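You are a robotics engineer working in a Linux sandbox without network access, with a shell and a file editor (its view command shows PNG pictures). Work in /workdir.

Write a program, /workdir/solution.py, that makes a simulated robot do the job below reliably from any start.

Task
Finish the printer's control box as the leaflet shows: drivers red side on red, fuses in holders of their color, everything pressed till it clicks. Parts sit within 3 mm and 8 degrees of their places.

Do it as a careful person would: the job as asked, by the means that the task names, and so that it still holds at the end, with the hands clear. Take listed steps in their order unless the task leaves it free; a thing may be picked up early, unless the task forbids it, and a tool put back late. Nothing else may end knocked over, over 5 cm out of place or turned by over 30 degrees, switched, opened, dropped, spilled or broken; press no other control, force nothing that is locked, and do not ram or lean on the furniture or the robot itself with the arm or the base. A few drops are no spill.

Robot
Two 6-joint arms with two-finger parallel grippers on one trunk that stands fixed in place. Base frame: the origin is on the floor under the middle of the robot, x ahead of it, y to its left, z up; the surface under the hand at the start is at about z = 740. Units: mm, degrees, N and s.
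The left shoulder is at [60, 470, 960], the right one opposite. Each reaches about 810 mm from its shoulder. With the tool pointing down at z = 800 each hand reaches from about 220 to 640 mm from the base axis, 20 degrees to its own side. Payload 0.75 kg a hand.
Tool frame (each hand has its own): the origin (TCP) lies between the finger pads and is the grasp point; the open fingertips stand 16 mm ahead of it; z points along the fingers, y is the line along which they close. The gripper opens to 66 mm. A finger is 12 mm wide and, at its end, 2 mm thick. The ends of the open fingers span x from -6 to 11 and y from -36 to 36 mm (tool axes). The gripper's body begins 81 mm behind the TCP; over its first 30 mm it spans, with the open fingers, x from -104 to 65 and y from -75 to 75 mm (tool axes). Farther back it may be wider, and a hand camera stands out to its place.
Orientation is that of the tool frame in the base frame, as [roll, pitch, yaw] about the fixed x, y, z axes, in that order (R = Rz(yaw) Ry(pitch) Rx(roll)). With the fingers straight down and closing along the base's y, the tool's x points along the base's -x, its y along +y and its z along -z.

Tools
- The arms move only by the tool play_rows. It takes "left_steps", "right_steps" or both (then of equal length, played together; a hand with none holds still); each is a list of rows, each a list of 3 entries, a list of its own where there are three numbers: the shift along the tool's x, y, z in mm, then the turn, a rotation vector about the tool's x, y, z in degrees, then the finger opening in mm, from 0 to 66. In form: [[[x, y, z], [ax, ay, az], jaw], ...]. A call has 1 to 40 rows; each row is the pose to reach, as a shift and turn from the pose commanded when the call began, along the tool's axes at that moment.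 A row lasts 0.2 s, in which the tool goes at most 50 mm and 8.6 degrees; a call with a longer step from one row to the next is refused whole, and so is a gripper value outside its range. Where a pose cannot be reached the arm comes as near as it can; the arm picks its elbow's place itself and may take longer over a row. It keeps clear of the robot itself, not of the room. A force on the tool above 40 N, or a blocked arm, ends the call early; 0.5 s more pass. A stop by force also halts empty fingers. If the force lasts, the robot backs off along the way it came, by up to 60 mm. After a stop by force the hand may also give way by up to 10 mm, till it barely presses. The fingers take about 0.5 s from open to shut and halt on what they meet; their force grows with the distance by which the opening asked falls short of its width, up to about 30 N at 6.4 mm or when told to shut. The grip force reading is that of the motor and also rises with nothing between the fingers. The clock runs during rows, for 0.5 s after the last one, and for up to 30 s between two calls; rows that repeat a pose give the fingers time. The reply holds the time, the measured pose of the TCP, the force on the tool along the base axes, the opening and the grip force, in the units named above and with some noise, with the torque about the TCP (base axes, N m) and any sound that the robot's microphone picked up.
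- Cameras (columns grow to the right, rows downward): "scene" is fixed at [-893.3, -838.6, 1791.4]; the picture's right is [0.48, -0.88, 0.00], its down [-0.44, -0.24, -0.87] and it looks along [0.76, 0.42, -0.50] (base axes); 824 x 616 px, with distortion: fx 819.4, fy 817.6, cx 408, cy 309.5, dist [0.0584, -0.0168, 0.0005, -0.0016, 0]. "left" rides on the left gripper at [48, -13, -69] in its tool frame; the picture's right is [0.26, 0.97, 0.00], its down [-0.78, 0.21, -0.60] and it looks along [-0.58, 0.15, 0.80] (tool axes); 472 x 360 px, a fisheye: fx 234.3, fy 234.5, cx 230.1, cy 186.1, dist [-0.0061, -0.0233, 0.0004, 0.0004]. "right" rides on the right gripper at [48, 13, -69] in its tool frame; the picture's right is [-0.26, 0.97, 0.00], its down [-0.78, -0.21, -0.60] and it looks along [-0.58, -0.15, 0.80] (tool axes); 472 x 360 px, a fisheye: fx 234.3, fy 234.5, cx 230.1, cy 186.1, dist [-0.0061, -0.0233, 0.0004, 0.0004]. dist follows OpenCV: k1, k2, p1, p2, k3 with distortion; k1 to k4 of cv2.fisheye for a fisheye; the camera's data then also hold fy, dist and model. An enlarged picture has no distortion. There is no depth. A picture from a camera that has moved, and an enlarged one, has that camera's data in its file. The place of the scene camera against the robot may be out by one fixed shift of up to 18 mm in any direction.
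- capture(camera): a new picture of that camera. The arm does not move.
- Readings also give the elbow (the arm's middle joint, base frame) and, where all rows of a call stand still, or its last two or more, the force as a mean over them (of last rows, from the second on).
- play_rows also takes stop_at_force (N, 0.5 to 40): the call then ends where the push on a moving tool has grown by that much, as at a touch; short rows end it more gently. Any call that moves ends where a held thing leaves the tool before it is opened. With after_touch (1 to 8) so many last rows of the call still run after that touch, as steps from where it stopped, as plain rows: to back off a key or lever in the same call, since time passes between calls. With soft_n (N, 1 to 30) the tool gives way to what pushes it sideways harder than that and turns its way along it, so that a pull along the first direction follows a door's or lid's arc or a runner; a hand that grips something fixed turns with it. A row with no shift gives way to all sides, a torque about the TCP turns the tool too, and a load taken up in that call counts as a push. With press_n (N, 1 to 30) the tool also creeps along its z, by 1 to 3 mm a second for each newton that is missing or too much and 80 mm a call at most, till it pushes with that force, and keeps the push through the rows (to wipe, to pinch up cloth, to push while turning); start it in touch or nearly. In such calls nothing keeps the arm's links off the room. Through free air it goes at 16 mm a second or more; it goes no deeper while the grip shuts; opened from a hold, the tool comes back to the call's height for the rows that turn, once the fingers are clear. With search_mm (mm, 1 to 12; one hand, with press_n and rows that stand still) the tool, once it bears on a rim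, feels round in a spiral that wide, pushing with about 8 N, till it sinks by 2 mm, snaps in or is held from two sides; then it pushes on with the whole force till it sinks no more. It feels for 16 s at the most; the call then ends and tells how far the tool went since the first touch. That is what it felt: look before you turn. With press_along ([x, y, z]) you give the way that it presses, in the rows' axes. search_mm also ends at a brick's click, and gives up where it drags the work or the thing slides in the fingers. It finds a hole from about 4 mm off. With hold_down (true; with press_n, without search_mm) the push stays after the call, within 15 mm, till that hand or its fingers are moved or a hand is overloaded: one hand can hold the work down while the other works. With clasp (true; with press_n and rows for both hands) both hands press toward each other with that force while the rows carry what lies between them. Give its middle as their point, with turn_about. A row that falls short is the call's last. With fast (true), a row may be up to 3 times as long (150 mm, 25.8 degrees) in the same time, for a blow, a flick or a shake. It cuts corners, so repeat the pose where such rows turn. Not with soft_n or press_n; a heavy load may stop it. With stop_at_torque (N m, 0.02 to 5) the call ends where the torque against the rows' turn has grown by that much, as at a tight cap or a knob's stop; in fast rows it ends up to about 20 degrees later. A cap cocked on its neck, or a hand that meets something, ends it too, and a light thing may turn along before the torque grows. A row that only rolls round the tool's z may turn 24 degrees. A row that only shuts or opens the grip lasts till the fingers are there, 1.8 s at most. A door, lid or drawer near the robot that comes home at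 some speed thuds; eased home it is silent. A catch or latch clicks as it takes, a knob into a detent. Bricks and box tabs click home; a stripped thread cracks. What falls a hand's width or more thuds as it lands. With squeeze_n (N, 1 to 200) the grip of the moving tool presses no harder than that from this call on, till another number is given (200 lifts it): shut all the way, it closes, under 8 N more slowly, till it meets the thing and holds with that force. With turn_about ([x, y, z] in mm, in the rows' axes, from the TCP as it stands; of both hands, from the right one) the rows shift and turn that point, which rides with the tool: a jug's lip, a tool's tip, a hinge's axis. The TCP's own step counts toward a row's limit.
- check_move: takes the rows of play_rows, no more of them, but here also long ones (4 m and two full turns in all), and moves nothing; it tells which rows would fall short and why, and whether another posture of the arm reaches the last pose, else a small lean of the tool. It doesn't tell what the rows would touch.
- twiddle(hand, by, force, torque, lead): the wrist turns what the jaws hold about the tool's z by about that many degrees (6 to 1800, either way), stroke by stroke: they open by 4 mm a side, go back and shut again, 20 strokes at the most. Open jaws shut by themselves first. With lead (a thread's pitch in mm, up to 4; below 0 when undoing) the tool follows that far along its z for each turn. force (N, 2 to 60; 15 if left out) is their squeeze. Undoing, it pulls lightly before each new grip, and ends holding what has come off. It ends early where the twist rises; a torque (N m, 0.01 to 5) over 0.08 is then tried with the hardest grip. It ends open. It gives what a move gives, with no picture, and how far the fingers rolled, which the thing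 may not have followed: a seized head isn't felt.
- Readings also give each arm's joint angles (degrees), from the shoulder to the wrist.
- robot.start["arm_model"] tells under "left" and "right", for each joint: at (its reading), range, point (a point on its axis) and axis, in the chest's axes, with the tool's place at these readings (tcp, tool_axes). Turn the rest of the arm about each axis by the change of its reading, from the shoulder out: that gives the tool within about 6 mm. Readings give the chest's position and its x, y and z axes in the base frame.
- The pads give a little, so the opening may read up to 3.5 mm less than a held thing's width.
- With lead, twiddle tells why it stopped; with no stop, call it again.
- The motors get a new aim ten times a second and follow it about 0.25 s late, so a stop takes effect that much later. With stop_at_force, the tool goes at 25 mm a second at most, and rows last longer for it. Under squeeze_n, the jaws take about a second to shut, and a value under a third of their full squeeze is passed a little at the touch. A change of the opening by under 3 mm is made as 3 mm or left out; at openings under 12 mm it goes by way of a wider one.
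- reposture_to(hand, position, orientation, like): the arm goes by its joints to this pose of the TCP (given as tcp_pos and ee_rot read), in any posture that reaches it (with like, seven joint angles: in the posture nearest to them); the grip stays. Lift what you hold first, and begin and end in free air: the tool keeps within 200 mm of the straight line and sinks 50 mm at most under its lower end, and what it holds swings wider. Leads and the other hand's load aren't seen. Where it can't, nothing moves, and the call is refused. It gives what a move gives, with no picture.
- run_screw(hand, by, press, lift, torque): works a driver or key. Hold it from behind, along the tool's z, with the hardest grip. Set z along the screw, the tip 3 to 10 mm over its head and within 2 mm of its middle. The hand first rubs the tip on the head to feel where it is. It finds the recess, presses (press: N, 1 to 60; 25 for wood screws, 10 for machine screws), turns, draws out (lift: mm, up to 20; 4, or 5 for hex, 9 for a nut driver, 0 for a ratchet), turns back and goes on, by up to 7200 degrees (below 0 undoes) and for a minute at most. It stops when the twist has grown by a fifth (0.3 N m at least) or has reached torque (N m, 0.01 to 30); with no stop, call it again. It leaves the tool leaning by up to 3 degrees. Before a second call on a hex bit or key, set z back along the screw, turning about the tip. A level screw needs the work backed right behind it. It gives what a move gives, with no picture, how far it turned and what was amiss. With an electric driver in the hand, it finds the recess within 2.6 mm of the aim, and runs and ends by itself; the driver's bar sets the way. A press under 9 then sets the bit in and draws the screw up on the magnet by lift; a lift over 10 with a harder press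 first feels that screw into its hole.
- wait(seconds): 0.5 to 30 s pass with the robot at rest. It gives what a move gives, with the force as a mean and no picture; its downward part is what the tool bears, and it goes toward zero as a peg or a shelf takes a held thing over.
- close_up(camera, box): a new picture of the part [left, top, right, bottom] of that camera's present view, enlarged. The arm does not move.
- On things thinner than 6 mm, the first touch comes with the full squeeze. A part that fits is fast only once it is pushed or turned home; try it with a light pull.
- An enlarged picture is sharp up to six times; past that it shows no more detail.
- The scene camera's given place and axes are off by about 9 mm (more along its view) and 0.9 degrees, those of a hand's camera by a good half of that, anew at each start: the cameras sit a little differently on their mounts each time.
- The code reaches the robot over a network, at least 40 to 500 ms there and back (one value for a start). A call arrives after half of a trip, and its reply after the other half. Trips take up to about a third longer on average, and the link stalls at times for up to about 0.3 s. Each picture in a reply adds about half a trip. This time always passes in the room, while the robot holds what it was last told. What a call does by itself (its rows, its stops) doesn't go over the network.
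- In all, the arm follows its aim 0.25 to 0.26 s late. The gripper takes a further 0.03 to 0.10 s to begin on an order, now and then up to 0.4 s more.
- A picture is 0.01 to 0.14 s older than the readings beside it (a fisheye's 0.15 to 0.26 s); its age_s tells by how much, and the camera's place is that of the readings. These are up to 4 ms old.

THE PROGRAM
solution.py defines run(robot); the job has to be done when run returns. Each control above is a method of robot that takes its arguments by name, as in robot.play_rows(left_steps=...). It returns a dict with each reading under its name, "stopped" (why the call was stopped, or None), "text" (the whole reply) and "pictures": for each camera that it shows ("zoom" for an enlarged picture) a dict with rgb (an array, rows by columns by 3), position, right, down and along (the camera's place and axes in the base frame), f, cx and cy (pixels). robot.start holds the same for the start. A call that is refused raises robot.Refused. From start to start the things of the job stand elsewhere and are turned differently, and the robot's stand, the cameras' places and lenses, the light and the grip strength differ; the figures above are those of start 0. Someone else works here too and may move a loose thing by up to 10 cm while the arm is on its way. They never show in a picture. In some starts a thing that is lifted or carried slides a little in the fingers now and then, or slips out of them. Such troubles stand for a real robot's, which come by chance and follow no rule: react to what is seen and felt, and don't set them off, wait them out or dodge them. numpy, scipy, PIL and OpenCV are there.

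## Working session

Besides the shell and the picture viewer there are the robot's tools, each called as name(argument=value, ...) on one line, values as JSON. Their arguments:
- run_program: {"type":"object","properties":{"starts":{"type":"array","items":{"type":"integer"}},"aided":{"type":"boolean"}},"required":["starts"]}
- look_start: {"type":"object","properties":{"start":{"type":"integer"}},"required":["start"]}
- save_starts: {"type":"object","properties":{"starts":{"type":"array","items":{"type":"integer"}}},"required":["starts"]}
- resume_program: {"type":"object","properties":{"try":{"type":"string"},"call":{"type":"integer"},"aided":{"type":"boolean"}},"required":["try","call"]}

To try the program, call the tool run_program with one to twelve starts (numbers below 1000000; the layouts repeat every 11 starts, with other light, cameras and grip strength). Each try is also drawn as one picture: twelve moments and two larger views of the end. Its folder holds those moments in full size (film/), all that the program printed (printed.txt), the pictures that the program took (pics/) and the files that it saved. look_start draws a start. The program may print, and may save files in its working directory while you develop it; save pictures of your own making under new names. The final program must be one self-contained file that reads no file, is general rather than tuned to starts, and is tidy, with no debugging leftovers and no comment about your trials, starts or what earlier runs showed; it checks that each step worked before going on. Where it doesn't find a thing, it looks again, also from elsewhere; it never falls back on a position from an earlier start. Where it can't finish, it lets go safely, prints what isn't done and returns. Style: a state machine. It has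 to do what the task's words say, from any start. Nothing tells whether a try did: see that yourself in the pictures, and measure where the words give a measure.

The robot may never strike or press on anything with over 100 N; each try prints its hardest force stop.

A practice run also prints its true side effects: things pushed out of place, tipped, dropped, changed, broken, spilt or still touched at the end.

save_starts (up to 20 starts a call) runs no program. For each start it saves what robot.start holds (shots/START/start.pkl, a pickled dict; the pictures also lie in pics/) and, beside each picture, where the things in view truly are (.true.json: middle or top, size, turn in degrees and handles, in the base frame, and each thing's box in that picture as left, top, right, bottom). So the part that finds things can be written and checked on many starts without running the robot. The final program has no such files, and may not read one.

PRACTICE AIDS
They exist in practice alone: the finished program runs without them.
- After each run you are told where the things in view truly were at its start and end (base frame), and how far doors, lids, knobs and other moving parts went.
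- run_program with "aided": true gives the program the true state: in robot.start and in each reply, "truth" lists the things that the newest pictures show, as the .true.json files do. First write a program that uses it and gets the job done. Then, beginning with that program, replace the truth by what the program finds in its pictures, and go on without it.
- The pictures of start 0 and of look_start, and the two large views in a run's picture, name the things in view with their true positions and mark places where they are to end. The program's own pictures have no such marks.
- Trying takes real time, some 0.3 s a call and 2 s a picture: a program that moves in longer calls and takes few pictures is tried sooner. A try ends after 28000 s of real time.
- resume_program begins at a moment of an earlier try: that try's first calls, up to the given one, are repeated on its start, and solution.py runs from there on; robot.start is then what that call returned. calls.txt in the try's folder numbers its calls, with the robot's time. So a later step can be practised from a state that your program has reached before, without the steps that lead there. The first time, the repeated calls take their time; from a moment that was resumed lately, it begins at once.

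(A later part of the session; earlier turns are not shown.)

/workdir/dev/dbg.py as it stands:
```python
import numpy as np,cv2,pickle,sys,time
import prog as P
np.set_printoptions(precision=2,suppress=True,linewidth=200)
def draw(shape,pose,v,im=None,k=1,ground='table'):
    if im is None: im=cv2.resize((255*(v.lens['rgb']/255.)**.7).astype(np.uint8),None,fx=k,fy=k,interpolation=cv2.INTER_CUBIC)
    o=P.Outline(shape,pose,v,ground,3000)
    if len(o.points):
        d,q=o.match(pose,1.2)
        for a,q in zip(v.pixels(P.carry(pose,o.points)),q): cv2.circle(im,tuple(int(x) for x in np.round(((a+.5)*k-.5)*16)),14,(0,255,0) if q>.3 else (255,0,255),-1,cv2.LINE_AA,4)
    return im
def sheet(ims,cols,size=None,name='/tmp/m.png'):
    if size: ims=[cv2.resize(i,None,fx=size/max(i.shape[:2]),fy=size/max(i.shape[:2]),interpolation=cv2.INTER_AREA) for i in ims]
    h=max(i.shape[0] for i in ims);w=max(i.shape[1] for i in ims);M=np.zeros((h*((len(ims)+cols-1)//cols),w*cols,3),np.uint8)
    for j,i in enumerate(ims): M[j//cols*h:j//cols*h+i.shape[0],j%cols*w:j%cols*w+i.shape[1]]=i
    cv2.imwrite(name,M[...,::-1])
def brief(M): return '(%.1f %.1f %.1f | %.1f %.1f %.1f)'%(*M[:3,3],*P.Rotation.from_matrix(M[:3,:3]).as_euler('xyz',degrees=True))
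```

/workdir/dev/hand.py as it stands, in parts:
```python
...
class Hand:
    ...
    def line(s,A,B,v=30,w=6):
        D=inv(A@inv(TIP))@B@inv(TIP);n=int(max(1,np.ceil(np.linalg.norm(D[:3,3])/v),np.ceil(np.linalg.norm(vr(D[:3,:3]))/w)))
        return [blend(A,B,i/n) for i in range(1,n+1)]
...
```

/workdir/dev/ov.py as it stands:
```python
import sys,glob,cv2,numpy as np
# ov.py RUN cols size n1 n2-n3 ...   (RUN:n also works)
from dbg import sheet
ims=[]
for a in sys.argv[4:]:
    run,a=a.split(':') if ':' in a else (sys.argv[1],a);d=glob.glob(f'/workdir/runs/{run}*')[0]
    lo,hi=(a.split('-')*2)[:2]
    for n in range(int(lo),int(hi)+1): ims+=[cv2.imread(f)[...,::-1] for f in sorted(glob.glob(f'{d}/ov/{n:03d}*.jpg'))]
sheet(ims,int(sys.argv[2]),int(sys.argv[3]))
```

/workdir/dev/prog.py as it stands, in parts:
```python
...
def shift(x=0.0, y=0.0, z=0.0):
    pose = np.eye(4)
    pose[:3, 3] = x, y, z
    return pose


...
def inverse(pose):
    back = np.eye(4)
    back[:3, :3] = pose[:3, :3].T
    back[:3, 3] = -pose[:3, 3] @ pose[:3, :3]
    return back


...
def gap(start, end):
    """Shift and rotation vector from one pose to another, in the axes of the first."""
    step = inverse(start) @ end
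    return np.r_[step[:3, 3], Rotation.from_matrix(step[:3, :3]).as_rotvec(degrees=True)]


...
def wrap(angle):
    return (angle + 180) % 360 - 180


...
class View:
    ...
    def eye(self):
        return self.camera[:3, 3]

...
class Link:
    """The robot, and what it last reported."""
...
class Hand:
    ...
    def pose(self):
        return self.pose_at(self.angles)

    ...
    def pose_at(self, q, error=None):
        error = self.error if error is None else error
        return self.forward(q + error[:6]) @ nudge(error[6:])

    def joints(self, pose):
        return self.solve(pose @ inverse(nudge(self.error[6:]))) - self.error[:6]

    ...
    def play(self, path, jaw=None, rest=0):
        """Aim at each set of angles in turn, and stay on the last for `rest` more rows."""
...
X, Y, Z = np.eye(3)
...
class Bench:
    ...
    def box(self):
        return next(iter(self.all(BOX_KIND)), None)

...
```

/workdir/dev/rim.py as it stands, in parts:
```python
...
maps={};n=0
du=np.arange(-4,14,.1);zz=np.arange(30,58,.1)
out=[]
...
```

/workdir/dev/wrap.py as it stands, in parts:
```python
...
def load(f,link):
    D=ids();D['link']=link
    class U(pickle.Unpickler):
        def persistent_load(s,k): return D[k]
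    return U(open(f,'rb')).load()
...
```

View /tmp/m.png

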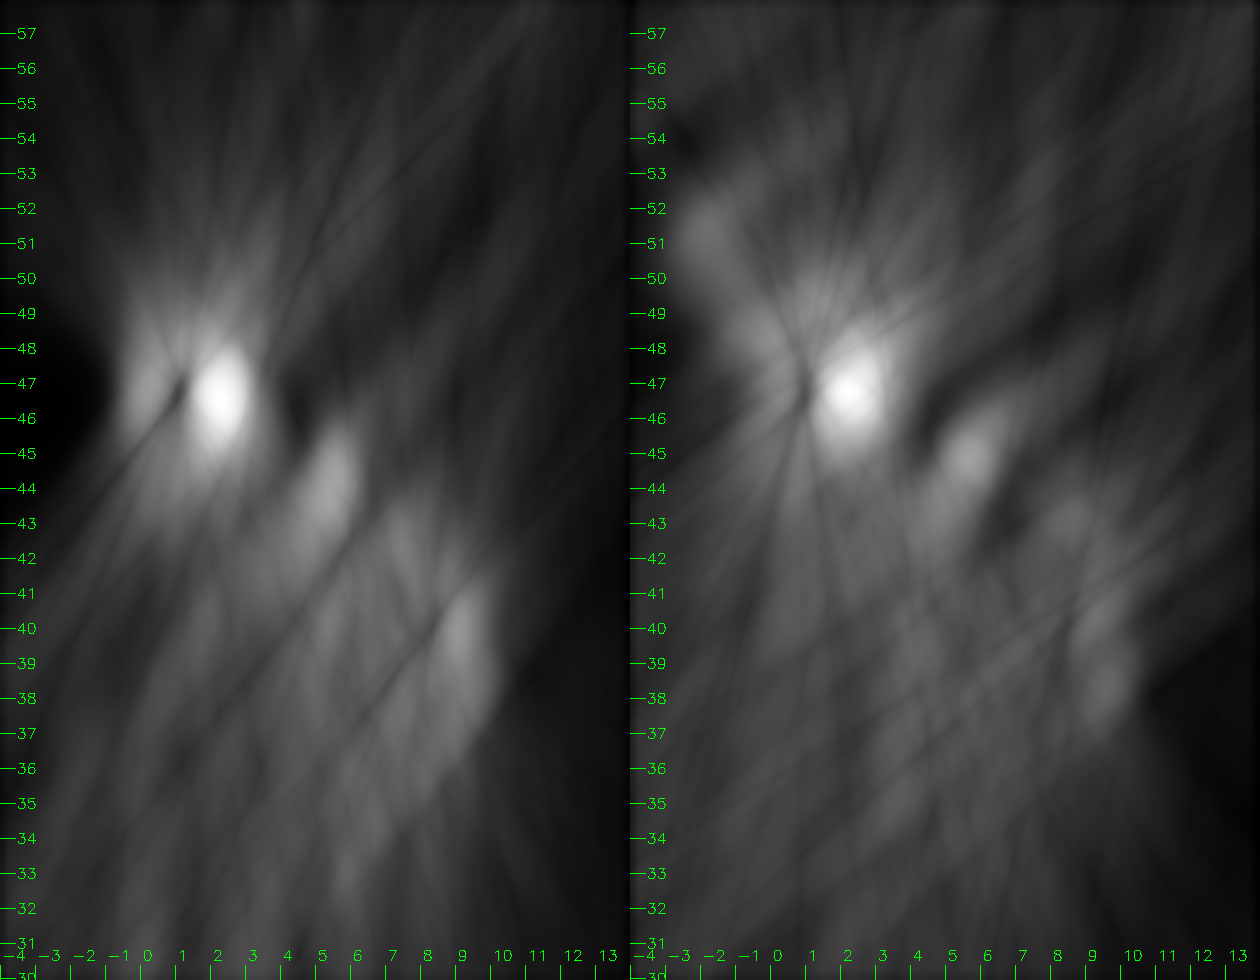

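```bash
cd /workdir; cat src/f_plan.py
```

```text
# ---------------------------------------------------------------------------------------------
# Planning: each choice is the cheapest of many candidates, checked for reach and for room
# ---------------------------------------------------------------------------------------------

STANDOFF = 45       # from where a hand looks at what it is about to grip
EASY_REACH = 535    # from the shoulder, with the fingers straight down


@dataclass(eq=False)
class Grasp:
    hand: Hand
    thing: Thing
    use: str            # "fit", "pass", "move" or "pull"
    grip: Grip
    pose: np.ndarray
    hold: np.ndarray    # the thing's pose in the hand, once the fingers have squared it
    opening: float


def cheapest(options, more):
    """Of (cost, option) pairs, the one that is cheapest with the cost that `more` adds to it."""
    least, best = np.inf, None
    for cost, option in sorted(options, key=lambda pair: pair[0]):
        if cost >= least:
            break
        cost += more(option)
        if cost < least:
            least, best = cost, option
    return least, best


def crowding(hull, scene, least, ample):
    """A cost from 0 to 3 for having less than ample room; infinite under the least."""
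    room = clearance(hull, scene)
    return np.inf if room < least else 3 * max(ample - room, 0) / (ample - least)


def beyond_reach(hand, point):
    return max(length((point - hand.shoulder)[:2]) - EASY_REACH, 0)


def backed(pose, distance):
    return pose @ shift(z=-distance)


class Planner:
    def __init__(self, bench, hands):
        self.bench, self.hands = bench, hands
        self.fitter, self.helper = hands
        self.random = np.random.default_rng(0)
        self.unrest = 0.1   # how much chance counts in a choice; more after a failure

    def other(self, hand):
        return self.hands[hand is self.hands[0]]

    def chance(self):
        return self.random.uniform(0, self.unrest)

    def assign_roles(self):
        """The arm that has the box, and to a lesser degree the cover, nearer does the fitting."""
        def distance(hand):
            return sum(share * length(thing.middle - hand.shoulder)
                       for kind, share in ((BOX_KIND, 1), (COVER_KIND, 0.3)) for thing in self.bench.all(kind))

        self.fitter, self.helper = sorted(self.hands, key=distance)

    def route(self, hand, goal):
        """A path that rises as far as is needed, crosses over, and comes down on the goal."""
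        scene = self.bench.obstacles() + [TABLE_TOP] + self.other(hand).solids()

        def room(path):
            return min(clearance(hand.bulk(q), scene) for q in path)

        start, end = hand.angles, hand.joints(goal)
        at_ends = min(room([start]), room([end]), 12)
        options = []
        for back, lift in itertools.product((0, 70), (0, 25, 50, 80, 120, 170, 230)):
            low, high = (hand.joints(shift(-back, 0, lift) @ pose) for pose in (hand.pose, goal))
            rising, across, sinking = hand.sweep(start, low), hand.sweep(low, high), hand.sweep(high, end)
            spare = room(across)
            if room(rising + sinking) > at_ends - 4 and spare > 3:
                options.append((spare, rising[1:] + across[1:] + sinking[1:] if back + lift else across[1:]))
                if spare > min(8 + 4 * len(across), 32):
                    break
        if not options:
            raise Trouble(f"no free way for the {hand.side} hand")
        return max(options, key=lambda option: option[0])[1]

    # Looking

    def vantage(self, hand, targets, distances, tilts, dislike=lambda pose: 0, screens=()):
        """A pose from which the hand's camera sees these points past the screens."""
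        point, sight = np.mean(targets, 0), unit(np.array([-0.24, 0.05 * hand.outward, 0.95]))
        scene = self.bench.obstacles() + [TABLE_TOP, *screens]
        options = []
        for yaw, tilt, distance in self.random.uniform(*np.transpose([(-110, 110), tilts, distances]), (700, 3)):
            attitude = pointing(heading(point - hand.shoulder) + yaw, tilt)
            pose = placed(attitude, point - carry(attitude, hand.camera[:3, 3] + sight * distance))
            options.append((hand.strain(pose) + dislike(pose) + self.chance(), pose))

        def more(pose):
            eye = carry(pose, hand.camera[:3, 3])
            hidden = cast(scene, eye, unit(targets - eye))[0] < length(targets - eye) - 2
            return crowding(hand.bulk(hand.joints(pose)), scene, 18, 40) + 8 * hidden.mean()

        return cheapest(options, more)[1]

    # Gripping

    def passing(self, hand, thing, hold):
        """(cost, grip, pose on the thing) for each way in which the fitter can take it from this hold."""
        giver = [(gripper(round(thing.kind.grips[0].width), hand.outward), inverse(hold))]
        ways = []
        for grip in thing.kind.fitting:
            for pose in grip.from_above():
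                hull = np.vstack([self.fitter.hull(backed(pose, back), grip.width + 9) for back in (0, 10)])
                tips = hull[:, 3] < 3
                spread = np.degrees(np.arccos(np.clip(pose[:3, 2] @ hold[2, :3], -1, 1)))
                cost = crowding(hull[tips], giver, 0.8, 2.5) + crowding(hull[~tips], giver, 8, 25)
                if np.isfinite(cost) and spread < 155:
                    ways.append((cost + max(spread - 115, 0) / 15, grip, pose))
        return ways

    def holds(self, thing, use):
        """(cost, grip, hand pose, the same if square to the thing) for each way to close on a thing."""
        if use == "fit":
            for grip in thing.kind.fitting:
                for pose in grip.from_above():
                    yield 0, grip, thing.pose @ pose, thing.pose @ pose
            return
        floor = carry(thing.pose, thing.shape.corners)[:, 2].min() + 0.5
        skews = (0, -10, 10) if use == "pull" else (0, -12, 12, -24, 24, -36, 36)
        for grip in thing.kind.grips:
            line, at = thing.pose[:3, :3] @ grip.axis, shift(*carry(thing.pose, grip.centre))
            if abs(line[2]) > 0.65 or (use == "pass" and not grip.firm):
                continue
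            for way, tilt, shallow in itertools.product((line, -line), range(-32, 49, 8), (0, 0.5 * grip.depth)):
                square = turn(z=heading(way) - 90) @ turn(x=heading((length(way[:2]), way[2]))) @ pointing(0, tilt)
                square = square @ shift(z=grip.depth)
                lowest = carry(at @ square, lattice((-5, 5), (-grip.width / 2, grip.width / 2), [0]))[:, 2].min()
                raised = shift(z=max(floor - lowest, 0) + shallow) @ at
                for skew in skews:
                    cost = abs(tilt) / 30 + (skew / 12) ** 2 + (shallow > 0) + 4 * (not grip.firm)
                    yield cost, grip, raised @ turn(z=skew) @ square, raised @ square

    def grasp(self, hand, thing, use, dislike=lambda grasp: 0):
        """The best grasp of a thing by this hand for this use, as (cost, grasp)."""
        scene = self.bench.obstacles(thing) + [(thing.shape, thing.pose)]
        options = []
        for cost, grip, pose, square in self.holds(thing, use):
            cost += hand.strain(pose)
            for spare in (14, 7) if np.isfinite(cost) else ():
                grasp = Grasp(hand, thing, use, grip, pose, inverse(square) @ thing.pose, min(grip.width + spare, 66))
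                options.append((cost + 7 / spare + dislike(grasp) + self.chance(), grasp))

        def more(grasp):
            hull = np.vstack([hand.hull(backed(grasp.pose, back), grasp.opening) for back in (0, 8, 20, STANDOFF)])
            cost = crowding(hull, scene, 0.5, 4) + hand.strain(backed(grasp.pose, STANDOFF)) / 2
            cost += crowding(hull[hull[:, 3] > 3], scene + [TABLE_TOP], 6, 20)
            if use == "pass" and np.isfinite(cost):
                cost += min((way[0] for way in self.passing(hand, thing, grasp.hold)), default=np.inf)
            if use == "fit" and np.isfinite(cost):
                cost += self.seating(thing, grasp.hold)[0]
            return cost

        return cheapest(options, more)

    def next_grasp(self, things):
        """How to go on with one of these parts: fit it, hand it over, or else bring it nearer."""
        ways = [(0, self.fitter, "fit"), (1, self.helper, "pass"), *((9, hand, "move") for hand in self.hands)]
        least, best = np.inf, None
        for (extra, hand, use), thing in itertools.product(ways, things):
            if use == "move" and hand is self.taker(thing.pose) and not beyond_reach(hand, thing.middle):
                extra += 10
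            if extra < least:
                cost, grasp = self.grasp(hand, thing, use)
                if cost + extra < least:
                    least, best = cost + extra, grasp
        return best

    def taker(self, pose):
        """The hand that has to pick up a part which lies so."""
        return self.fitter if pose[2, 2] > 0.9 else self.helper

    # Carrying

    def seating(self, thing, hold):
        """The best turn of a held part on the present step's seat, as (cost, pose on the box)."""
        box, seat = self.bench.box, self.bench.steps[0][1]
        options = []
        for yaw in thing.kind.turns:
            pose = box.pose @ seat @ turn(z=yaw) @ inverse(hold)
            options.append((self.fitter.strain(pose) + self.fitter.strain(shift(z=60) @ pose), seat @ turn(z=yaw)))
        return min(options, key=lambda option: option[0])

    def meeting(self, hand):
        """Where to hand a part over, low above the bare table: (giver's pose, grip, its pose on the part)."""
        ways = self.passing(hand, hand.load, hand.hold)
        ways = [(cost + self.seating(hand.load, inverse(pose))[0], grip, pose) for cost, grip, pose in ways]
        scene, options = self.bench.obstacles() + [TABLE_TOP], []
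        bounds = np.transpose([(240, 540), (-260, 260), (45, 190), (-70, 70), (15, 100), (-20, 20), (0, 2)])
        for x, y, height, yaw, tilt, lean, flip in self.random.uniform(*bounds, (2500, 7)):
            giver = shift(x, y, TABLE + height) @ pointing(heading((x, y) - hand.shoulder[:2]) + yaw, tilt)
            giver = giver @ turn(z=lean + 180 * int(flip))
            own = hand.strain(giver) + height / 40 + self.chance()
            for cost, grip, pose in ways if np.isfinite(own) else ():
                taker = giver @ hand.hold @ pose
                cost += own + self.fitter.strain(taker) + self.fitter.strain(backed(taker, STANDOFF + 20)) / 2
                options.append((cost, (giver, grip, pose)))

        def more(option):
            giver, taker = option[0], option[0] @ hand.hold @ option[2]
            hulls = [self.fitter.bulk(self.fitter.joints(backed(taker, back))) for back in (0, STANDOFF + 20)]
            hulls += [hand.bulk(hand.joints(giver)), hand.hull(backed(giver, STANDOFF))]
            below = np.array([[*giver[:2, 3], TABLE + 10, 0]])
            return crowding(np.vstack(hulls), scene, 12, 30) + crowding(below, self.bench.obstacles(), 15, 60)

        return cheapest(options, more)[1]

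    def spot(self, hand, keep_free):
        """A hand pose that sets the load down at rest, where it can be taken well."""
        thing, shape = hand.load, hand.load.shape
        scene, options = self.bench.obstacles() + list(keep_free), []
        up = -hand.hold[2, :3]
        rests = [rest @ turn(z=yaw) for rest in thing.kind.rests for yaw in thing.kind.turns]
        lying = max(rests, key=lambda rest: rest[2, :3] @ up) @ shift(*-shape.middle)
        lying = shift(z=TABLE - carry(lying, shape.corners)[:, 2].min()) @ lying
        taker = self.taker(lying)
        for x, y, yaw in self.random.uniform((225, -520, 0), (620, 520, 360), (4000, 3)):
            pose = shift(x, y) @ turn(z=yaw) @ lying
            cost = beyond_reach(taker, pose[:3, 3]) / 12 + length(pose[:3, 3] - hand.pose[:3, 3]) / 400
            options.append((cost + hand.strain(pose @ inverse(hand.hold)), pose))

        def more(pose):
            hull = np.vstack([hand.hull(backed(pose @ inverse(hand.hold), back), hand.width + 14) for back in (0, 30)])
            under = solid_hull(shape, pose) * (1, 1, 0, 0) + (0, 0, TABLE + 3, 0)
            edge = max(215 - under[:, 0].min(), 0) / 5
            return crowding(hull, scene, 8, 22) + crowding(under, scene, 8, 40) + edge

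        pose = cheapest(options, more)[1]
        return None if pose is None else pose @ inverse(hand.hold)

    # Sliding the box

    def overreach(self, pose):
        """By how much the farthest seat of a box at this pose is beyond the fitter's easy reach."""
        return max(beyond_reach(self.fitter, (pose @ seat)[:3, 3]) for _, seat in self.bench.steps)

    def track(self, way):
        """The box at places all along a slide."""
        box = self.bench.box
        return [(box.shape, shift(*way * share) @ box.pose) for share in np.linspace(0, 1, 2 + int(length(way) / 25))]

    def in_the_way(self, way):
        track, box = self.track(way), self.bench.box
        blockers = []
        for thing in self.bench.things:
            hull = solid_hull(thing.shape, shift(z=20) @ thing.pose)
            if thing is not box and clearance(hull, track[1:]) < min(14, clearance(hull, track[:1]) - 2):
                blockers.append(thing)
        return blockers

    def slide(self):
        """Which way to slide the box: toward the fitter's shoulder, as the arm is weak to the side."""
        box, options = self.bench.box, []
        inward = unit((self.fitter.shoulder - box.middle) * (1, 1, 0))
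        for veer, distance in lattice(range(-24, 25, 8), range(20, 260, 10)):
            way = carry(turn(z=veer), inward) * distance
            cost = self.overreach(shift(*way) @ box.pose) / 8 + abs(veer) / 16 + distance / 100
            if carry(shift(*way) @ box.pose, BOX.corners)[:, 0].min() > 240:
                options.append((cost + self.chance(), way))

        def more(way):
            return sum({RACK_KIND: np.inf, COVER_KIND: 5}.get(thing.kind, 2) for thing in self.in_the_way(way))

        return cheapest(options, more)[1]
```

```bash
cd /workdir; sed -n 1,22p runs/031_start0/log.txt | cut -c1-260; echo ...; awk '/OFFER/{p=1} p' runs/031_start6/log.txt | grep -E "measure_seating|line_up|!!|^[A-Z]" | head -48 | cut -c1-140; echo ...; grep -B12 -A6 "box is not where" runs/031_start6/log.txt | cut -c1-140
```

```text
WAKE c0 t0 real0
   #1 c5 fit fingers 0.75 (2.2 -8.3 -0.6 | 0.0 0.0 -0.0)
   #2 c8 fit fingers 0.81 (1.6 -2.2 9.2 | 0.0 -0.0 -0.0)
SEARCH c8 t17 real18
   #3 c12 scan BOX 0.64 (608.4 -114.6 726.5 | 3.4 1.9 91.3)
   #4 c12 scan BOX 0.64 (608.4 -114.6 726.5 | 3.4 1.9 91.4)
CALIBRATE c12 t24 real28
   #5 c14 calibrate BOX 0.63 (613.3 -113.7 720.4 | 2.7 2.3 90.9)
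   #6 c16 calibrate BOX 0.58 (629.4 -103.9 737.0 | 1.2 0.4 90.4)
   #7 c18 calibrate BOX 0.66 (633.3 -102.0 739.1 | -0.1 -0.3 89.9)
   #8 c20 calibrate BOX 0.69 (633.3 -104.1 740.5 | 0.4 -0.0 89.9)
   #9 c23 calibrate BOX 0.65 (620.8 -87.9 722.9 | 0.3 -3.7 88.0)
   #10 c25 calibrate BOX 0.62 (632.9 -109.1 745.4 | -0.1 0.6 89.6)
   #11 c27 calibrate BOX 0.60 (632.0 -102.8 739.9 | 0.1 0.0 89.4)
   #12 c29 calibrate BOX 0.62 (634.6 -101.2 740.8 | -0.2 0.0 89.9)
   calib [0.5 0.5 0.9 0.5 1.1 0.8 0.4 0.7] (633.4 -101.6 740.0 | 0.0 0.0 90.0) [ 1.1 -0.2 -0.2 -2.7 -1.9 -0.4] [ 0.1  0.   0.  -1.  -3.5  1.9]
SEARCH c29 t79 real99
   c33 , 0.0, 52.4, -1.6, 125.4, -8.0]
right_elbow: [150.9, -415.0, 1247.0]
right hand out of reach, approached as far as the arm can: row 17 (row 17: joint 5 at its end (1 is at the shoulder); short by 8.0 mm and 2.0 degrees)
right joints allow a
!! search: the right hand stopped: out of reach
...
OFFER c79 t191 real295
ALIGN c83 t208 real325
   line_up c86 right miss [-0.4 -0.2  0.6  0.2 -0.2  0.3]
   measure_seating c88 [ 0.4  1.7 16.  -1.   0.8 -0.5] F [0.7 0.4 1.9] hold (1.0 -0.2 11.9 | 175.5 -0.2 -89.9)
   line_up c92 right miss [-1.1 -0.3 -1.6  0.2 -0.5 -0. ]
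   measure_seating c94 [ 0.2  1.3 10.4  0.4 -0.3  0.2] F [ 0.1 -0.2  1.7] hold (1.1 -0.1 11.8 | 175.7 -0.1 -90.1)
   line_up c98 right miss [ 0.9 -0.1 -0.6 -0.1 -0.1 -0.2]
   measure_seating c100 [-0.2 -0.9  9.   0.3  0.3  0.4] F [1.1 0.7 1.4] hold (1.0 -0.0 11.8 | 176.0 -0.3 -90.4)
   line_up c104 right miss [-0.4  0.1 -0.2 -0.1 -0.1  0.2]
   measure_seating c106 [-0.3  0.4  8.6  0.4  0.3  0.2] F [-1.2 -2.9  1.1] hold (1.0 0.0 11.9 | 176.3 -0.4 -90.7)
PRESS c107 t266 real441
   measure_seating c109 [-0.6  1.9  1.4  3.8  1.   1.6] F [ 0.1 -0.4  3.8] hold (-0.1 0.2 14.4 | 179.7 -1.2 -92.1)
!! press: the driver has missed its seat
RECOVER c109 t266 real447
CHOOSE c114 t274 real462
OFFER c114 t274 real462
ALIGN c118 t291 real490
   line_up c119 right miss [-1.2 -1.1 -0.3  0.2 -0.1 -0.2]
   measure_seating c121 [ 1.5  2.8 17.9 -0.4  0.3  0.3] F [ 0.7 -0.5  1.4] hold (0.9 -0.1 12.0 | 175.9 -0.2 -90.2)
   line_up c125 right miss [ 0.6  0.8 -0.3  0.1 -0.   0. ]
   measure_seating c127 [-0.9 -0.4  8.9 -0.3 -0.1  0.1] F [-1.4 -2.4  0.5] hold (1.0 -0.1 11.8 | 176.1 -0.1 -90.4)
   line_up c131 right miss [ 0.1  0.4 -1.2 -0.2  0.1 -0.1]
   measure_seating c133 [-0.5 -0.3  9.6 -0.2  0.  -0.1] F [0.1 0.3 1.8] hold (1.0 -0.1 11.7 | 176.0 -0.1 -90.3)
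   line_up c137 right miss [-0.7 -0.2  0.   0.2 -0.2  0.1]
   measure_seating c139 [ 0.3  0.7  8.4  0.5 -0.2 -0. ] F [ 0.  -0.4  2.4] hold (0.9 -0.1 11.7 | 176.3 -0.1 -90.3)
   line_up c143 right miss [-0.3  0.6 -1.8  0.1 -0.2  0.1]
   measure_seating c145 [-0.5  0.4 10.5  0.  -0.1  0. ] F [1.  0.7 2.7] hold (0.9 -0.1 11.8 | 176.1 -0.1 -90.4)
   line_up c149 right miss [-1.5 -1.5  0.7 -0.  -0.  -0. ]
   measure_seating c151 [ 1.5  1.5  7.8  0.1 -0.   0. ] F [1.5 1.6 2. ] hold (1.0 -0.1 11.8 | 176.1 0.0 -90.4)
   line_up c154 right miss [ 0.2  0.2 -0.4 -0.   0.2  0.2]
!! align: the driver can't be lined up
RECOVER c154 t377 real662
CHOOSE c159 t382 real673
OFFER c159 t382 real673
ALIGN c163 t400 real705
   line_up c164 right miss [-0.3 -0.3 -0.8 -0.  -0.   0. ]
   measure_seating c166 [ 1.1  1.6 17.9 -1.3  0.5  0.1] F [0.3 0.5 2.1] hold (1.1 -0.2 11.7 | 175.1 -0.1 -90.0)
   line_up c170 right miss [ 1.1  0.9  0.5 -0.1 -0.   0.2]
   measure_seating c172 [-1.1 -0.7  8.1  0.2  0.2 -0. ] F [-0.8 -1.1  0.5] hold (1.0 -0.1 11.6 | 175.7 -0.1 -90.1)
   line_up c176 right miss [-0.9  2.  -0.   0.1  0.  -0. ]
   measure_seating c178 [-2.   0.7  8.6 -0.2 -0.1 -0. ] F [ 0.3 -0.2  2.1] hold (1.1 -0.1 11.6 | 175.5 -0.1 -90.1)
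   line_up c182 right miss [ 2.4 -0.4  1.7 -0.1  0.5  0.3]
   measure_seating c184 [ 0.5 -2.4  6.6 -0.2  0.2 -0.3] F [-3.5 -6.7  0.5] hold (1.0 -0.1 11.6 | 175.6 -0.1 -90.1)
   line_up c188 right miss [ 0.6  1.   0.7 -0.1  0.3  0.2]
   measure_seating c190 [-1.  -0.5  7.9 -0.5  0.2  0. ] F [-0.6 -2.4  2. ] hold (1.0 -0.1 11.6 | 175.6 -0.2 -90.2)
   line_up c191 right miss [ 0.   0.2 -0.3  0.  -0.2  0.2]
   measure_seating c193 [-0.1  0.   8.8  0.1 -0.1 -0.2] F [0.6 1.5 1.2] hold (1.1 -0.1 11.6 | 175.4 -0.2 -90.2)
PRESS c194 t469 real829
...
   measure_hold (-4.3 0.4 -0.3 | -36.1 88.0 -37.3) w 17.3
HAND_OVER c385 t965 real1683
   #156 c389 hand_over FUSEr 0.47 (339.2 185.5 807.1 | 11.3 -46.7 70.3)
   line_up c390 right miss [-0.8  0.1 -0.5 -0.2 -0.4 -0.3]
   glide miss [1.7 0.3 0.9] dq [ 0  2 -2 -3 -3  1]
   close_on c392 right miss [ 1.9  0.5  1.4  0.1  0.3 -0. ] w 4.1 F [-4.9 -9.2  2.2]
   #157 c395 measure_hold FUSEr 0.37 (340.3 184.1 807.4 | 10.3 -47.1 70.1)
   measure_hold (0.1 -0.1 0.8 | 179.0 0.3 -89.9) w 4.1
OFFER c395 t991 real1725
   #158 c399 inspect BOX+ 0.40 (387.8 -74.2 741.4 | -1.0 0.1 -33.3)
   #159 c399 inspect BOX+ 0.37 (382.9 -77.8 737.4 | 0.6 0.7 -34.8)
   #160 c399 inspect BOX+ 0.37 (383.1 -77.3 737.5 | 0.8 0.7 -34.8)
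!! offer: the box is not where it was
RECOVER c399 t1010 real1772
   #161 c405 measure_hold FUSEr 0.58 (431.6 -91.5 852.8 | -3.0 0.3 -33.4)
   measure_hold (-0.1 -0.2 1.1 | 179.7 0.3 -89.9) w 4.1
SEARCH c405 t1023 real1804
   #162 c410 scan BOX+ 0.63 (387.5 -74.4 740.4 | -0.0 0.5 -33.8)
   #163 c410 scan BOX+ 0.64 (387.3 -74.3 740.6 | -0.1 0.6 -33.8)
```

```bash
cd /workdir; cat > solution.py <<'E'
import sys; sys.path.insert(0,'/workdir/dev')
import wrap, prog as P, numpy as np
np.set_printoptions(precision=2,suppress=True,linewidth=200)
def run(robot):
    link=P.Link(robot);job,st,n,link.latest=wrap.load('/workdir/runs/031_start6/marks/83.pkl',link)
    h=job.planner.fitter;box=job.bench.box;F=P.FRICTION
    goal=box.pose@P.shift(z=22)@job.seat@P.inverse(h.hold);end=h.joints(goal);print('q',end)
    run=end-h.joints(P.shift(z=20)@goal);sense=np.where(run<-.05,-1,1);print('run',run);run=sense*np.maximum(abs(run),2.8*F)
    rng=np.random.default_rng(0)
    def test(name,f,n=7):
        D=[];X=[]
        for i in range(n):
            o=rng.normal(0,.15,6);e=end+o
            h.play(f(e),rest=2);D.append(h.angles-e);X.append(P.gap(h.pose_at(e),h.pose)[:3])
        print(name,'mean',np.mean(D,0),'sd',np.std(D,0,ddof=1),'xyz sd',np.std(X,0,ddof=1))
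    lag=sense*F+P.SAG
    test('lineup',lambda e:[e+lag-run*s for s in (1,1,1,.8,.6,.4,.2,.08,0)])
    test('step',lambda e:[e+lag-run*s for s in (1,1,1,1,0,0)])
    test('slow',lambda e:[e+lag-run*s for s in (1,1,1,.8,.6,.5,.4,.3,.25,.2,.15,.1,.05,0)])
    def deg(e,amps,rep): return [e+P.SAG-run]*2+[e+P.SAG+sense*F*a*(-1)**i for i,a in enumerate(amps) for _ in range(rep)]+[e+P.SAG]
    test('degauss2',lambda e:deg(e,np.linspace(2.4,.8,9),2))
    test('degauss1',lambda e:deg(e,np.linspace(3.5,.8,20),1))
    for j in (4,3,0):
        h.play([end+lag-run*s for s in (1,1,1,.8,.6,.4,.2,.08,0)],rest=2);q0=h.angles;out=[]
        for k in range(8):
            h.play([h.aim+np.eye(6)[j]*sense[j]*.1],rest=1);out.append((h.angles-q0)[j]*sense[j])
        print('ramp',j,np.array(out),h.angles-q0)
E
```

```text
(no output)
```

resume_program(try="031_start6", call=83)

```text
start 6: the program ran to its end; ended at 406 s after 62 calls; force stops 0; side effects: cb driver1 is still touched; picture: runs/034_start6/film.png
truly, at the start (base frame, mm): control box middle [391.0, -71.0, 784.0], turned -35.0 degrees; stepper driver middle [512.0, 93.0, 747.0], turned 105.0 degrees; stepper driver middle [464.0, 201.0, 747.0], turned 63.0 degrees; stepper driver middle [551.0, 108.0, 747.0], turned -177.0 degrees; stepper driver middle [554.0, 177.0, 747.0], turned -151.0 degrees; red fuse middle [562.0, 30.0, 743.0], turned -40.0 degrees; yellow fuse middle [465.0, 77.0, 743.0], turned -103.0 degrees; box cover middle [647.0, -108.0, 768.0], turned 99.0 degrees; menu knob middle [448.0, -246.0, 749.0], turned 59.0 degrees; fuse rack middle [647.0, 205.0, 746.0], turned -90.0 degrees
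truly, at the end (base frame, mm): control box middle [392.0, -72.0, 784.0], turned -35.0 degrees; stepper driver middle [512.0, 93.0, 747.0], turned 105.0 degrees; stepper driver middle [341.0, -17.0, 810.0], turned -35.0 degrees; stepper driver middle [551.0, 108.0, 747.0], turned -177.0 degrees; stepper driver middle [554.0, 177.0, 747.0], turned -151.0 degrees; red fuse middle [562.0, 30.0, 743.0], turned -40.0 degrees; yellow fuse middle [465.0, 77.0, 743.0], turned -103.0 degrees; box cover middle [647.0, -108.0, 768.0], turned 99.0 degrees; menu knob middle [448.0, -246.0, 749.0], turned 59.0 degrees; fuse rack middle [647.0, 205.0, 746.0], turned -90.0 degrees
q [57.27 42.81 66.06  0.24 67.53  1.78]
run [ 0.    1.38  1.43  0.01 -2.81 -0.02]
lineup mean [ 0.13  0.75  1.25  0.5  -0.74  0.38] sd [0.08 0.06 0.13 0.05 0.16 0.2 ] xyz sd [0.38 0.77 0.2 ]
step mean [ 0.32  0.73  1.08  0.52 -0.42  0.56] sd [0.09 0.23 0.58 0.14 0.48 0.14] xyz sd [1.41 0.81 1.75]
slow mean [ 0.13  0.86  1.2   0.54 -0.44  0.48] sd [0.06 0.14 0.24 0.14 0.14 0.09] xyz sd [1.3  0.66 0.97]
degauss2 mean [-0.06  0.95  0.66  0.03  0.13  0.09] sd [0.15 0.21 0.2  0.06 0.17 0.08] xyz sd [0.87 1.5  1.43]
degauss1 mean [-0.07  0.88  0.77 -0.1  -0.04 -0.09] sd [0.16 0.23 0.34 0.14 0.31 0.07] xyz sd [0.98 1.88 2.35]
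ramp 4 [-0.13 -0.11  0.45  0.49  0.52  0.55  0.42  0.41] [ 0.05  0.12  0.29  0.   -0.41  0.04]
ramp 3 [0.42 0.42 0.41 0.42 0.42 0.43 0.86 0.86] [ 0.02  0.08  0.4   0.86 -0.23  0.39]
ramp 0 [0.02 0.05 0.25 0.3  0.43 0.53 0.63 0.73] [ 0.73 -0.    0.27 -0.01 -0.07  0.53]
```

```bash
cd /workdir; cd dev; python3 ov.py 031_start6 4 400 158 156 157 161 031_start6:41-43; grep -E "#4[0-9] " ../runs/031_start6/log.txt | cut -c1-100
```

```text
   #40 c106 measure_seat BOX 0.71 (389.6 -73.9 740.7 | -0.5 -0.3 -35.2)
   #41 c106 measure_seat BOX 0.56 (390.1 -70.8 741.5 | -0.1 0.1 -35.1)
   #42 c106 fit DRIVER 0.65 (350.8 -18.5 804.0 | -0.0 -0.1 -35.0)
   #43 c109 measure_seat BOX 0.70 (389.7 -73.9 740.2 | -0.5 -0.3 -35.2)
   #44 c109 measure_seat BOX 0.54 (389.4 -71.0 741.2 | -0.2 0.2 -35.2)
   #45 c109 fit DRIVER 0.47 (351.6 -17.2 796.3 | 3.3 0.6 -33.6)
   #46 c114 measure_hold DRIVER 0.58 (344.4 -26.3 811.4 | -1.9 -0.5 -35.5)
   #47 c118 inspect BOX 0.54 (388.9 -73.2 741.2 | -0.2 0.0 -33.6)
   #48 c121 measure_seat BOX 0.72 (387.5 -75.3 740.6 | -0.9 -0.2 -33.8)
   #49 c121 measure_seat BOX 0.57 (389.7 -71.5 742.1 | -0.2 0.1 -33.6)
```

View /tmp/m.png

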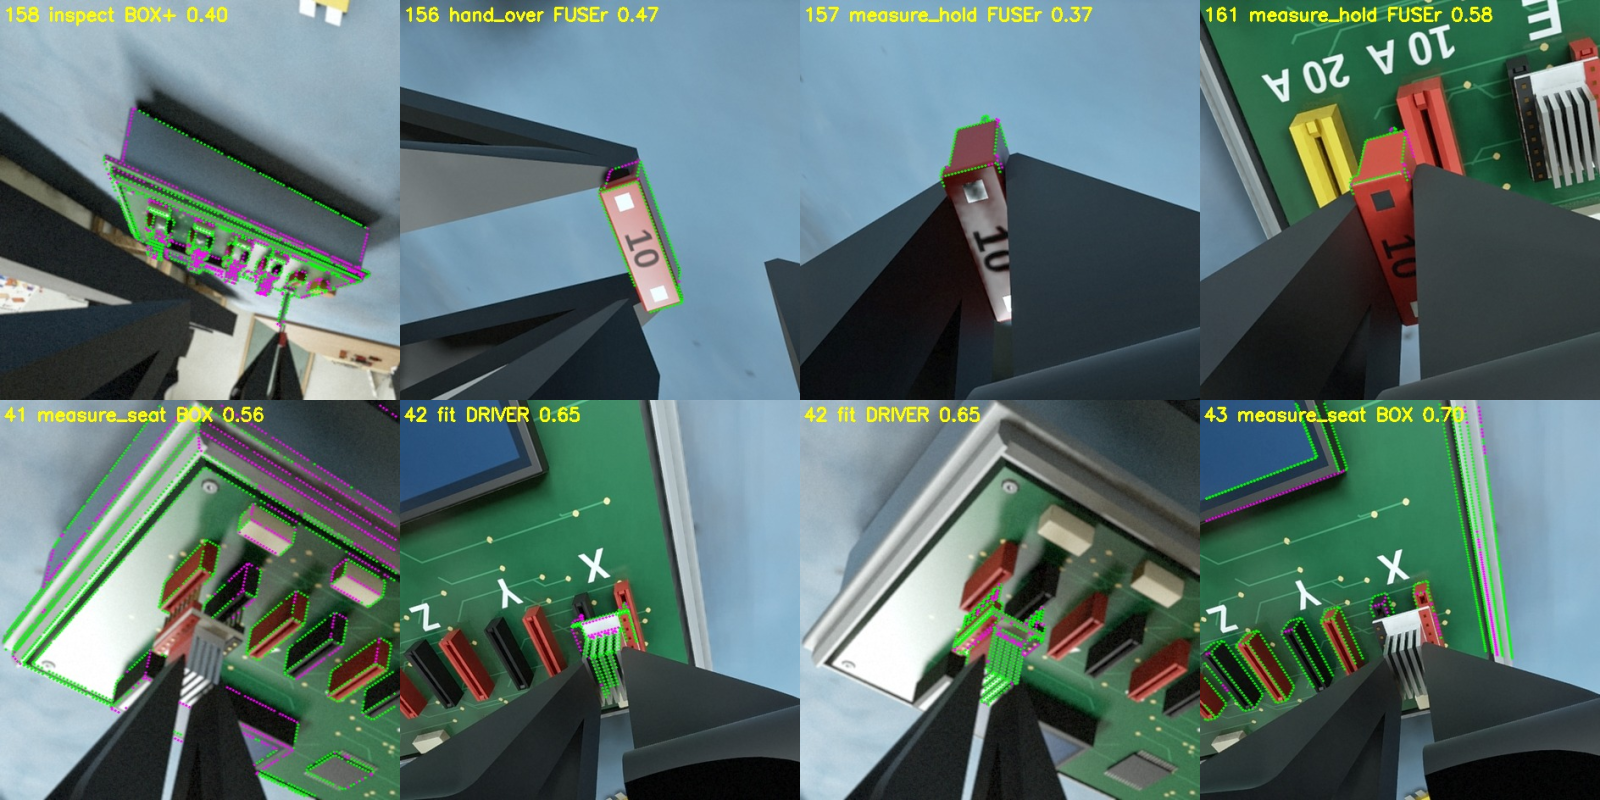

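```bash
cd /workdir/dev; sed -e 's/zz=np.arange(30,58,.1)/zz=np.arange(-10,18,.1)/; s/du=np.arange(-4,14,.1)/du=np.arange(-7,11,.1)/; s/^B=.*/B=P.BOX/; s/e\[2\]-44/e[2]/' rim.py > rim2.py; OMP_NUM_THREADS=1 python3 rim2.py; python3 ov.py 031_start6 2 480 45; python3 - <<'E'
import pickle,numpy as np,cv2
out=pickle.load(open('/tmp/rim.pkl','rb'))
ims=[cv2.imread('/tmp/m.png')]
for sides in((0,1),(2,3)):
  o=[x for x in out if x[0] in sides and x[1]>12]
  acc=np.zeros((280,180));w=0
  angs=np.array([x[1] for x in o])
  for s,a,d,res,m,f in o:
    gy,gx=np.gradient(cv2.GaussianBlur(m,(0,0),1));g=np.hypot(gx,gy)*10
    k=1/(np.abs(angs-a)<10).sum()
    acc+=k*g/(g+10);w+=k
  acc/=w;acc=(acc-acc.min())/(acc.max()-acc.min())
  im=cv2.resize((255*acc[::-1]**1.5).astype(np.uint8)[20:260],None,fx=2,fy=2);im=cv2.cvtColor(im,8)
  for u in range(-6,11,2): cv2.line(im,(int((u+7)*20),470),(int((u+7)*20),480),(0,255,0));cv2.putText(im,str(u),(int((u+7)*20)+2,465),0,.5,(0,255,0))
  for z in range(-6,16,2): y=int((15.95-z)*20);cv2.line(im,(0,y),(15,y),(0,255,0));cv2.putText(im,str(z),(16,y+5),0,.5,(0,255,0))
  ims.append(im)
cv2.imwrite('/tmp/m.png',np.hstack(ims))
E
```

```text
220
```

View /tmp/m.png

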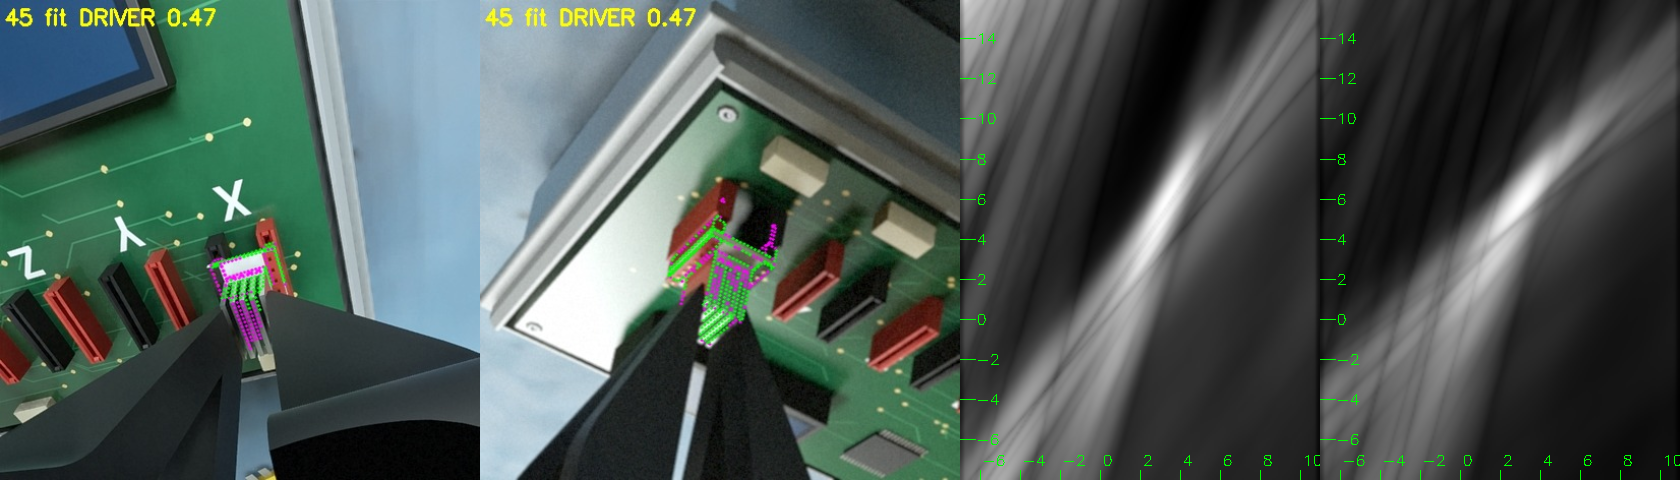

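```bash
cd /workdir; cat dev/ed.py; cat src/a_geometry.py | sed -n 1,81p; sed -n 1,60p src/b_shapes.py
```

```text
import re
def sub(f,a,b):
    f='/workdir/src/'+f;s=open(f).read(); assert s.count(a)==1,(f,s.count(a),a); open(f,'w').write(s.replace(a,b))
def redef(f,name,new):
    """replace a def (any indent) by new text"""
    f='/workdir/src/'+f;s=open(f).read()
    m=re.search(r'^( *)def '+name+r'\(.*?(?=\n+(?:\1|)(?:[^ \n)])|\n*\Z)',s,re.S|re.M);assert m,name
    open(f,'w').write(s[:m.start()]+new.strip('\n')+s[m.end():])
"""Finishes the printer's control box: stepper drivers, fuses, cover and knob.

The arms reach straight down only near their shoulders, and the small parts lie on their sides.
So the box is slid to where one arm (the fitter) reaches all of it, and the other arm (the helper)
picks each part up and hands it over upright. Every fine move is measured with the hand cameras,
by fitting a solid model to the picture. Lengths are in mm, angles in degrees, forces in N.
"""
import copy
import functools
import itertools
from collections import Counter
from dataclasses import dataclass

import cv2
import numpy as np
from scipy.optimize import least_squares
from scipy.spatial.transform import Rotation

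# ---------------------------------------------------------------------------------------------
# Poses, as 4 x 4 matrices
# ---------------------------------------------------------------------------------------------


def shift(x=0.0, y=0.0, z=0.0):
    pose = np.eye(4)
    pose[:3, 3] = x, y, z
    return pose


def turn(x=0.0, y=0.0, z=0.0):
    """The pose turned by this rotation vector."""
    pose = np.eye(4)
    pose[:3, :3] = cv2.Rodrigues(np.radians(np.array([x, y, z], float)))[0]
    return pose


def inverse(pose):
    back = np.eye(4)
    back[:3, :3] = pose[:3, :3].T
    back[:3, 3] = -pose[:3, 3] @ pose[:3, :3]
    return back


def carry(pose, points):
    return np.asarray(points, float) @ pose[:3, :3].T + pose[:3, 3]


def placed(pose, position):
    """The same orientation at another position."""
    moved = pose.copy()
    moved[:3, 3] = position
    return moved


def gap(start, end):
    """Shift and rotation vector from one pose to another, in the axes of the first."""
    step = inverse(start) @ end
    return np.r_[step[:3, 3], Rotation.from_matrix(step[:3, :3]).as_rotvec(degrees=True)]


def nudge(step):
    return shift(*step[:3]) @ turn(*step[3:])


def heading(vector):
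    return np.degrees(np.arctan2(vector[1], vector[0]))


def wrap(angle):
    return (angle + 180) % 360 - 180


def length(vector):
    return np.linalg.norm(vector, axis=-1)


def pointing(yaw, tilt=0.0):
    """Hand orientation: fingers down, camera side away from `yaw`, tips leaning toward it."""
    return turn(z=yaw) @ turn(y=180 - tilt)


# ---------------------------------------------------------------------------------------------
# Solid models
# ---------------------------------------------------------------------------------------------

TABLE = 740.0

# Each paint as (log brightness, red - green, yellow - blue), and how far each of these strays.
PAINTS = {
    "red": ((-0.5, 1.15, 0.68), (0.45, 0.28, 0.16)),
    "yellow": ((0.05, 0.2, 0.92), (0.4, 0.09, 0.17)),
    "gold": ((-0.45, 0.27, 0.52), (0.45, 0.18, 0.25)),
    "orange": ((0.0, 0.64, 0.78), (0.3, 0.13, 0.13)),
    "green": ((-0.72, -0.6, 0.12), (0.33, 0.23, 0.09)),
    "teal": ((-0.25, -0.63, -0.36), (0.4, 0.11, 0.09)),
    "navy": ((-0.75, -0.29, -0.55), (0.25, 0.1, 0.18)),
    "white": ((0.35, 0.02, 0.05), (0.35, 0.06, 0.09)),
    "grey": ((-0.1, -0.01, 0.01), (0.55, 0.07, 0.1)),
    "black": ((-1.35, 0.0, 0.01), (0.42, 0.1, 0.12)),
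    "table": ((-0.15, -0.19, -0.25), (0.45, 0.07, 0.1)),
    "slate": ((-0.5, -0.15, -0.21), (0.4, 0.08, 0.11)),
    "any": ((-0.1, 0.0, 0.0), (0.62, 0.6, 0.6)),
    "hidden": ((0.0, 0.0, 0.0), (9.0, 9.0, 9.0)),
}
PAINT = {name: index for index, name in enumerate(PAINTS)}
TONE, STRAY = (np.array([paint[i] for paint in PAINTS.values()], np.float32) for i in (0, 1))


def contrast_signs():
    """For each pair of paints, which way each colour channel surely steps between them."""
    level = np.exp(TONE[:, :1])
    mean = level * np.c_[np.ones(len(TONE)), TONE[:, 1:]]
    stray = np.hypot(mean * STRAY[:, :1], level * STRAY * [0, 1, 1])
    step = mean[:, None] - mean[None]
    return np.sign(step) * (np.abs(step) > np.hypot(stray[:, None], stray[None]))


CONTRAST = contrast_signs()


class Shape:
    """A body made of convex solids, each given as (lower and upper ring of corners, paint)."""

    def __init__(self, solids):
        self.solids = list(solids)
        normals, offsets, first, paints, edges, beside, smooth = [], [], [], [], [], [], []
        for (low, high), paint in self.solids:
            count, base = len(low), len(normals)
            after = (np.arange(count) + 1) % count
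            caps = [np.cross(ring, ring[after]).sum(0) for ring in (low, high)]
            normal = np.r_[np.cross(high[after] - low, high - low[after]), caps]
            centre = np.r_[(low + high + low[after] + high[after]) / 4, [low.mean(0), high.mean(0)]]
            outward = np.sign((normal * (centre - centre[-2:].mean(0))).sum(1))
            normal *= (outward / length(normal))[:, None]
            first.append(base)
            normals += list(normal)
            offsets += list((normal * centre).sum(1))
            paints += [PAINT[paint]] * (count + 2)
            for i in range(count):
                edges += [(low[i], low[after[i]]), (high[i], high[after[i]]), (low[i], high[i])]
                beside += [(base + i, base + j) for j in (count, count + 1, (i - 1) % count)]
```

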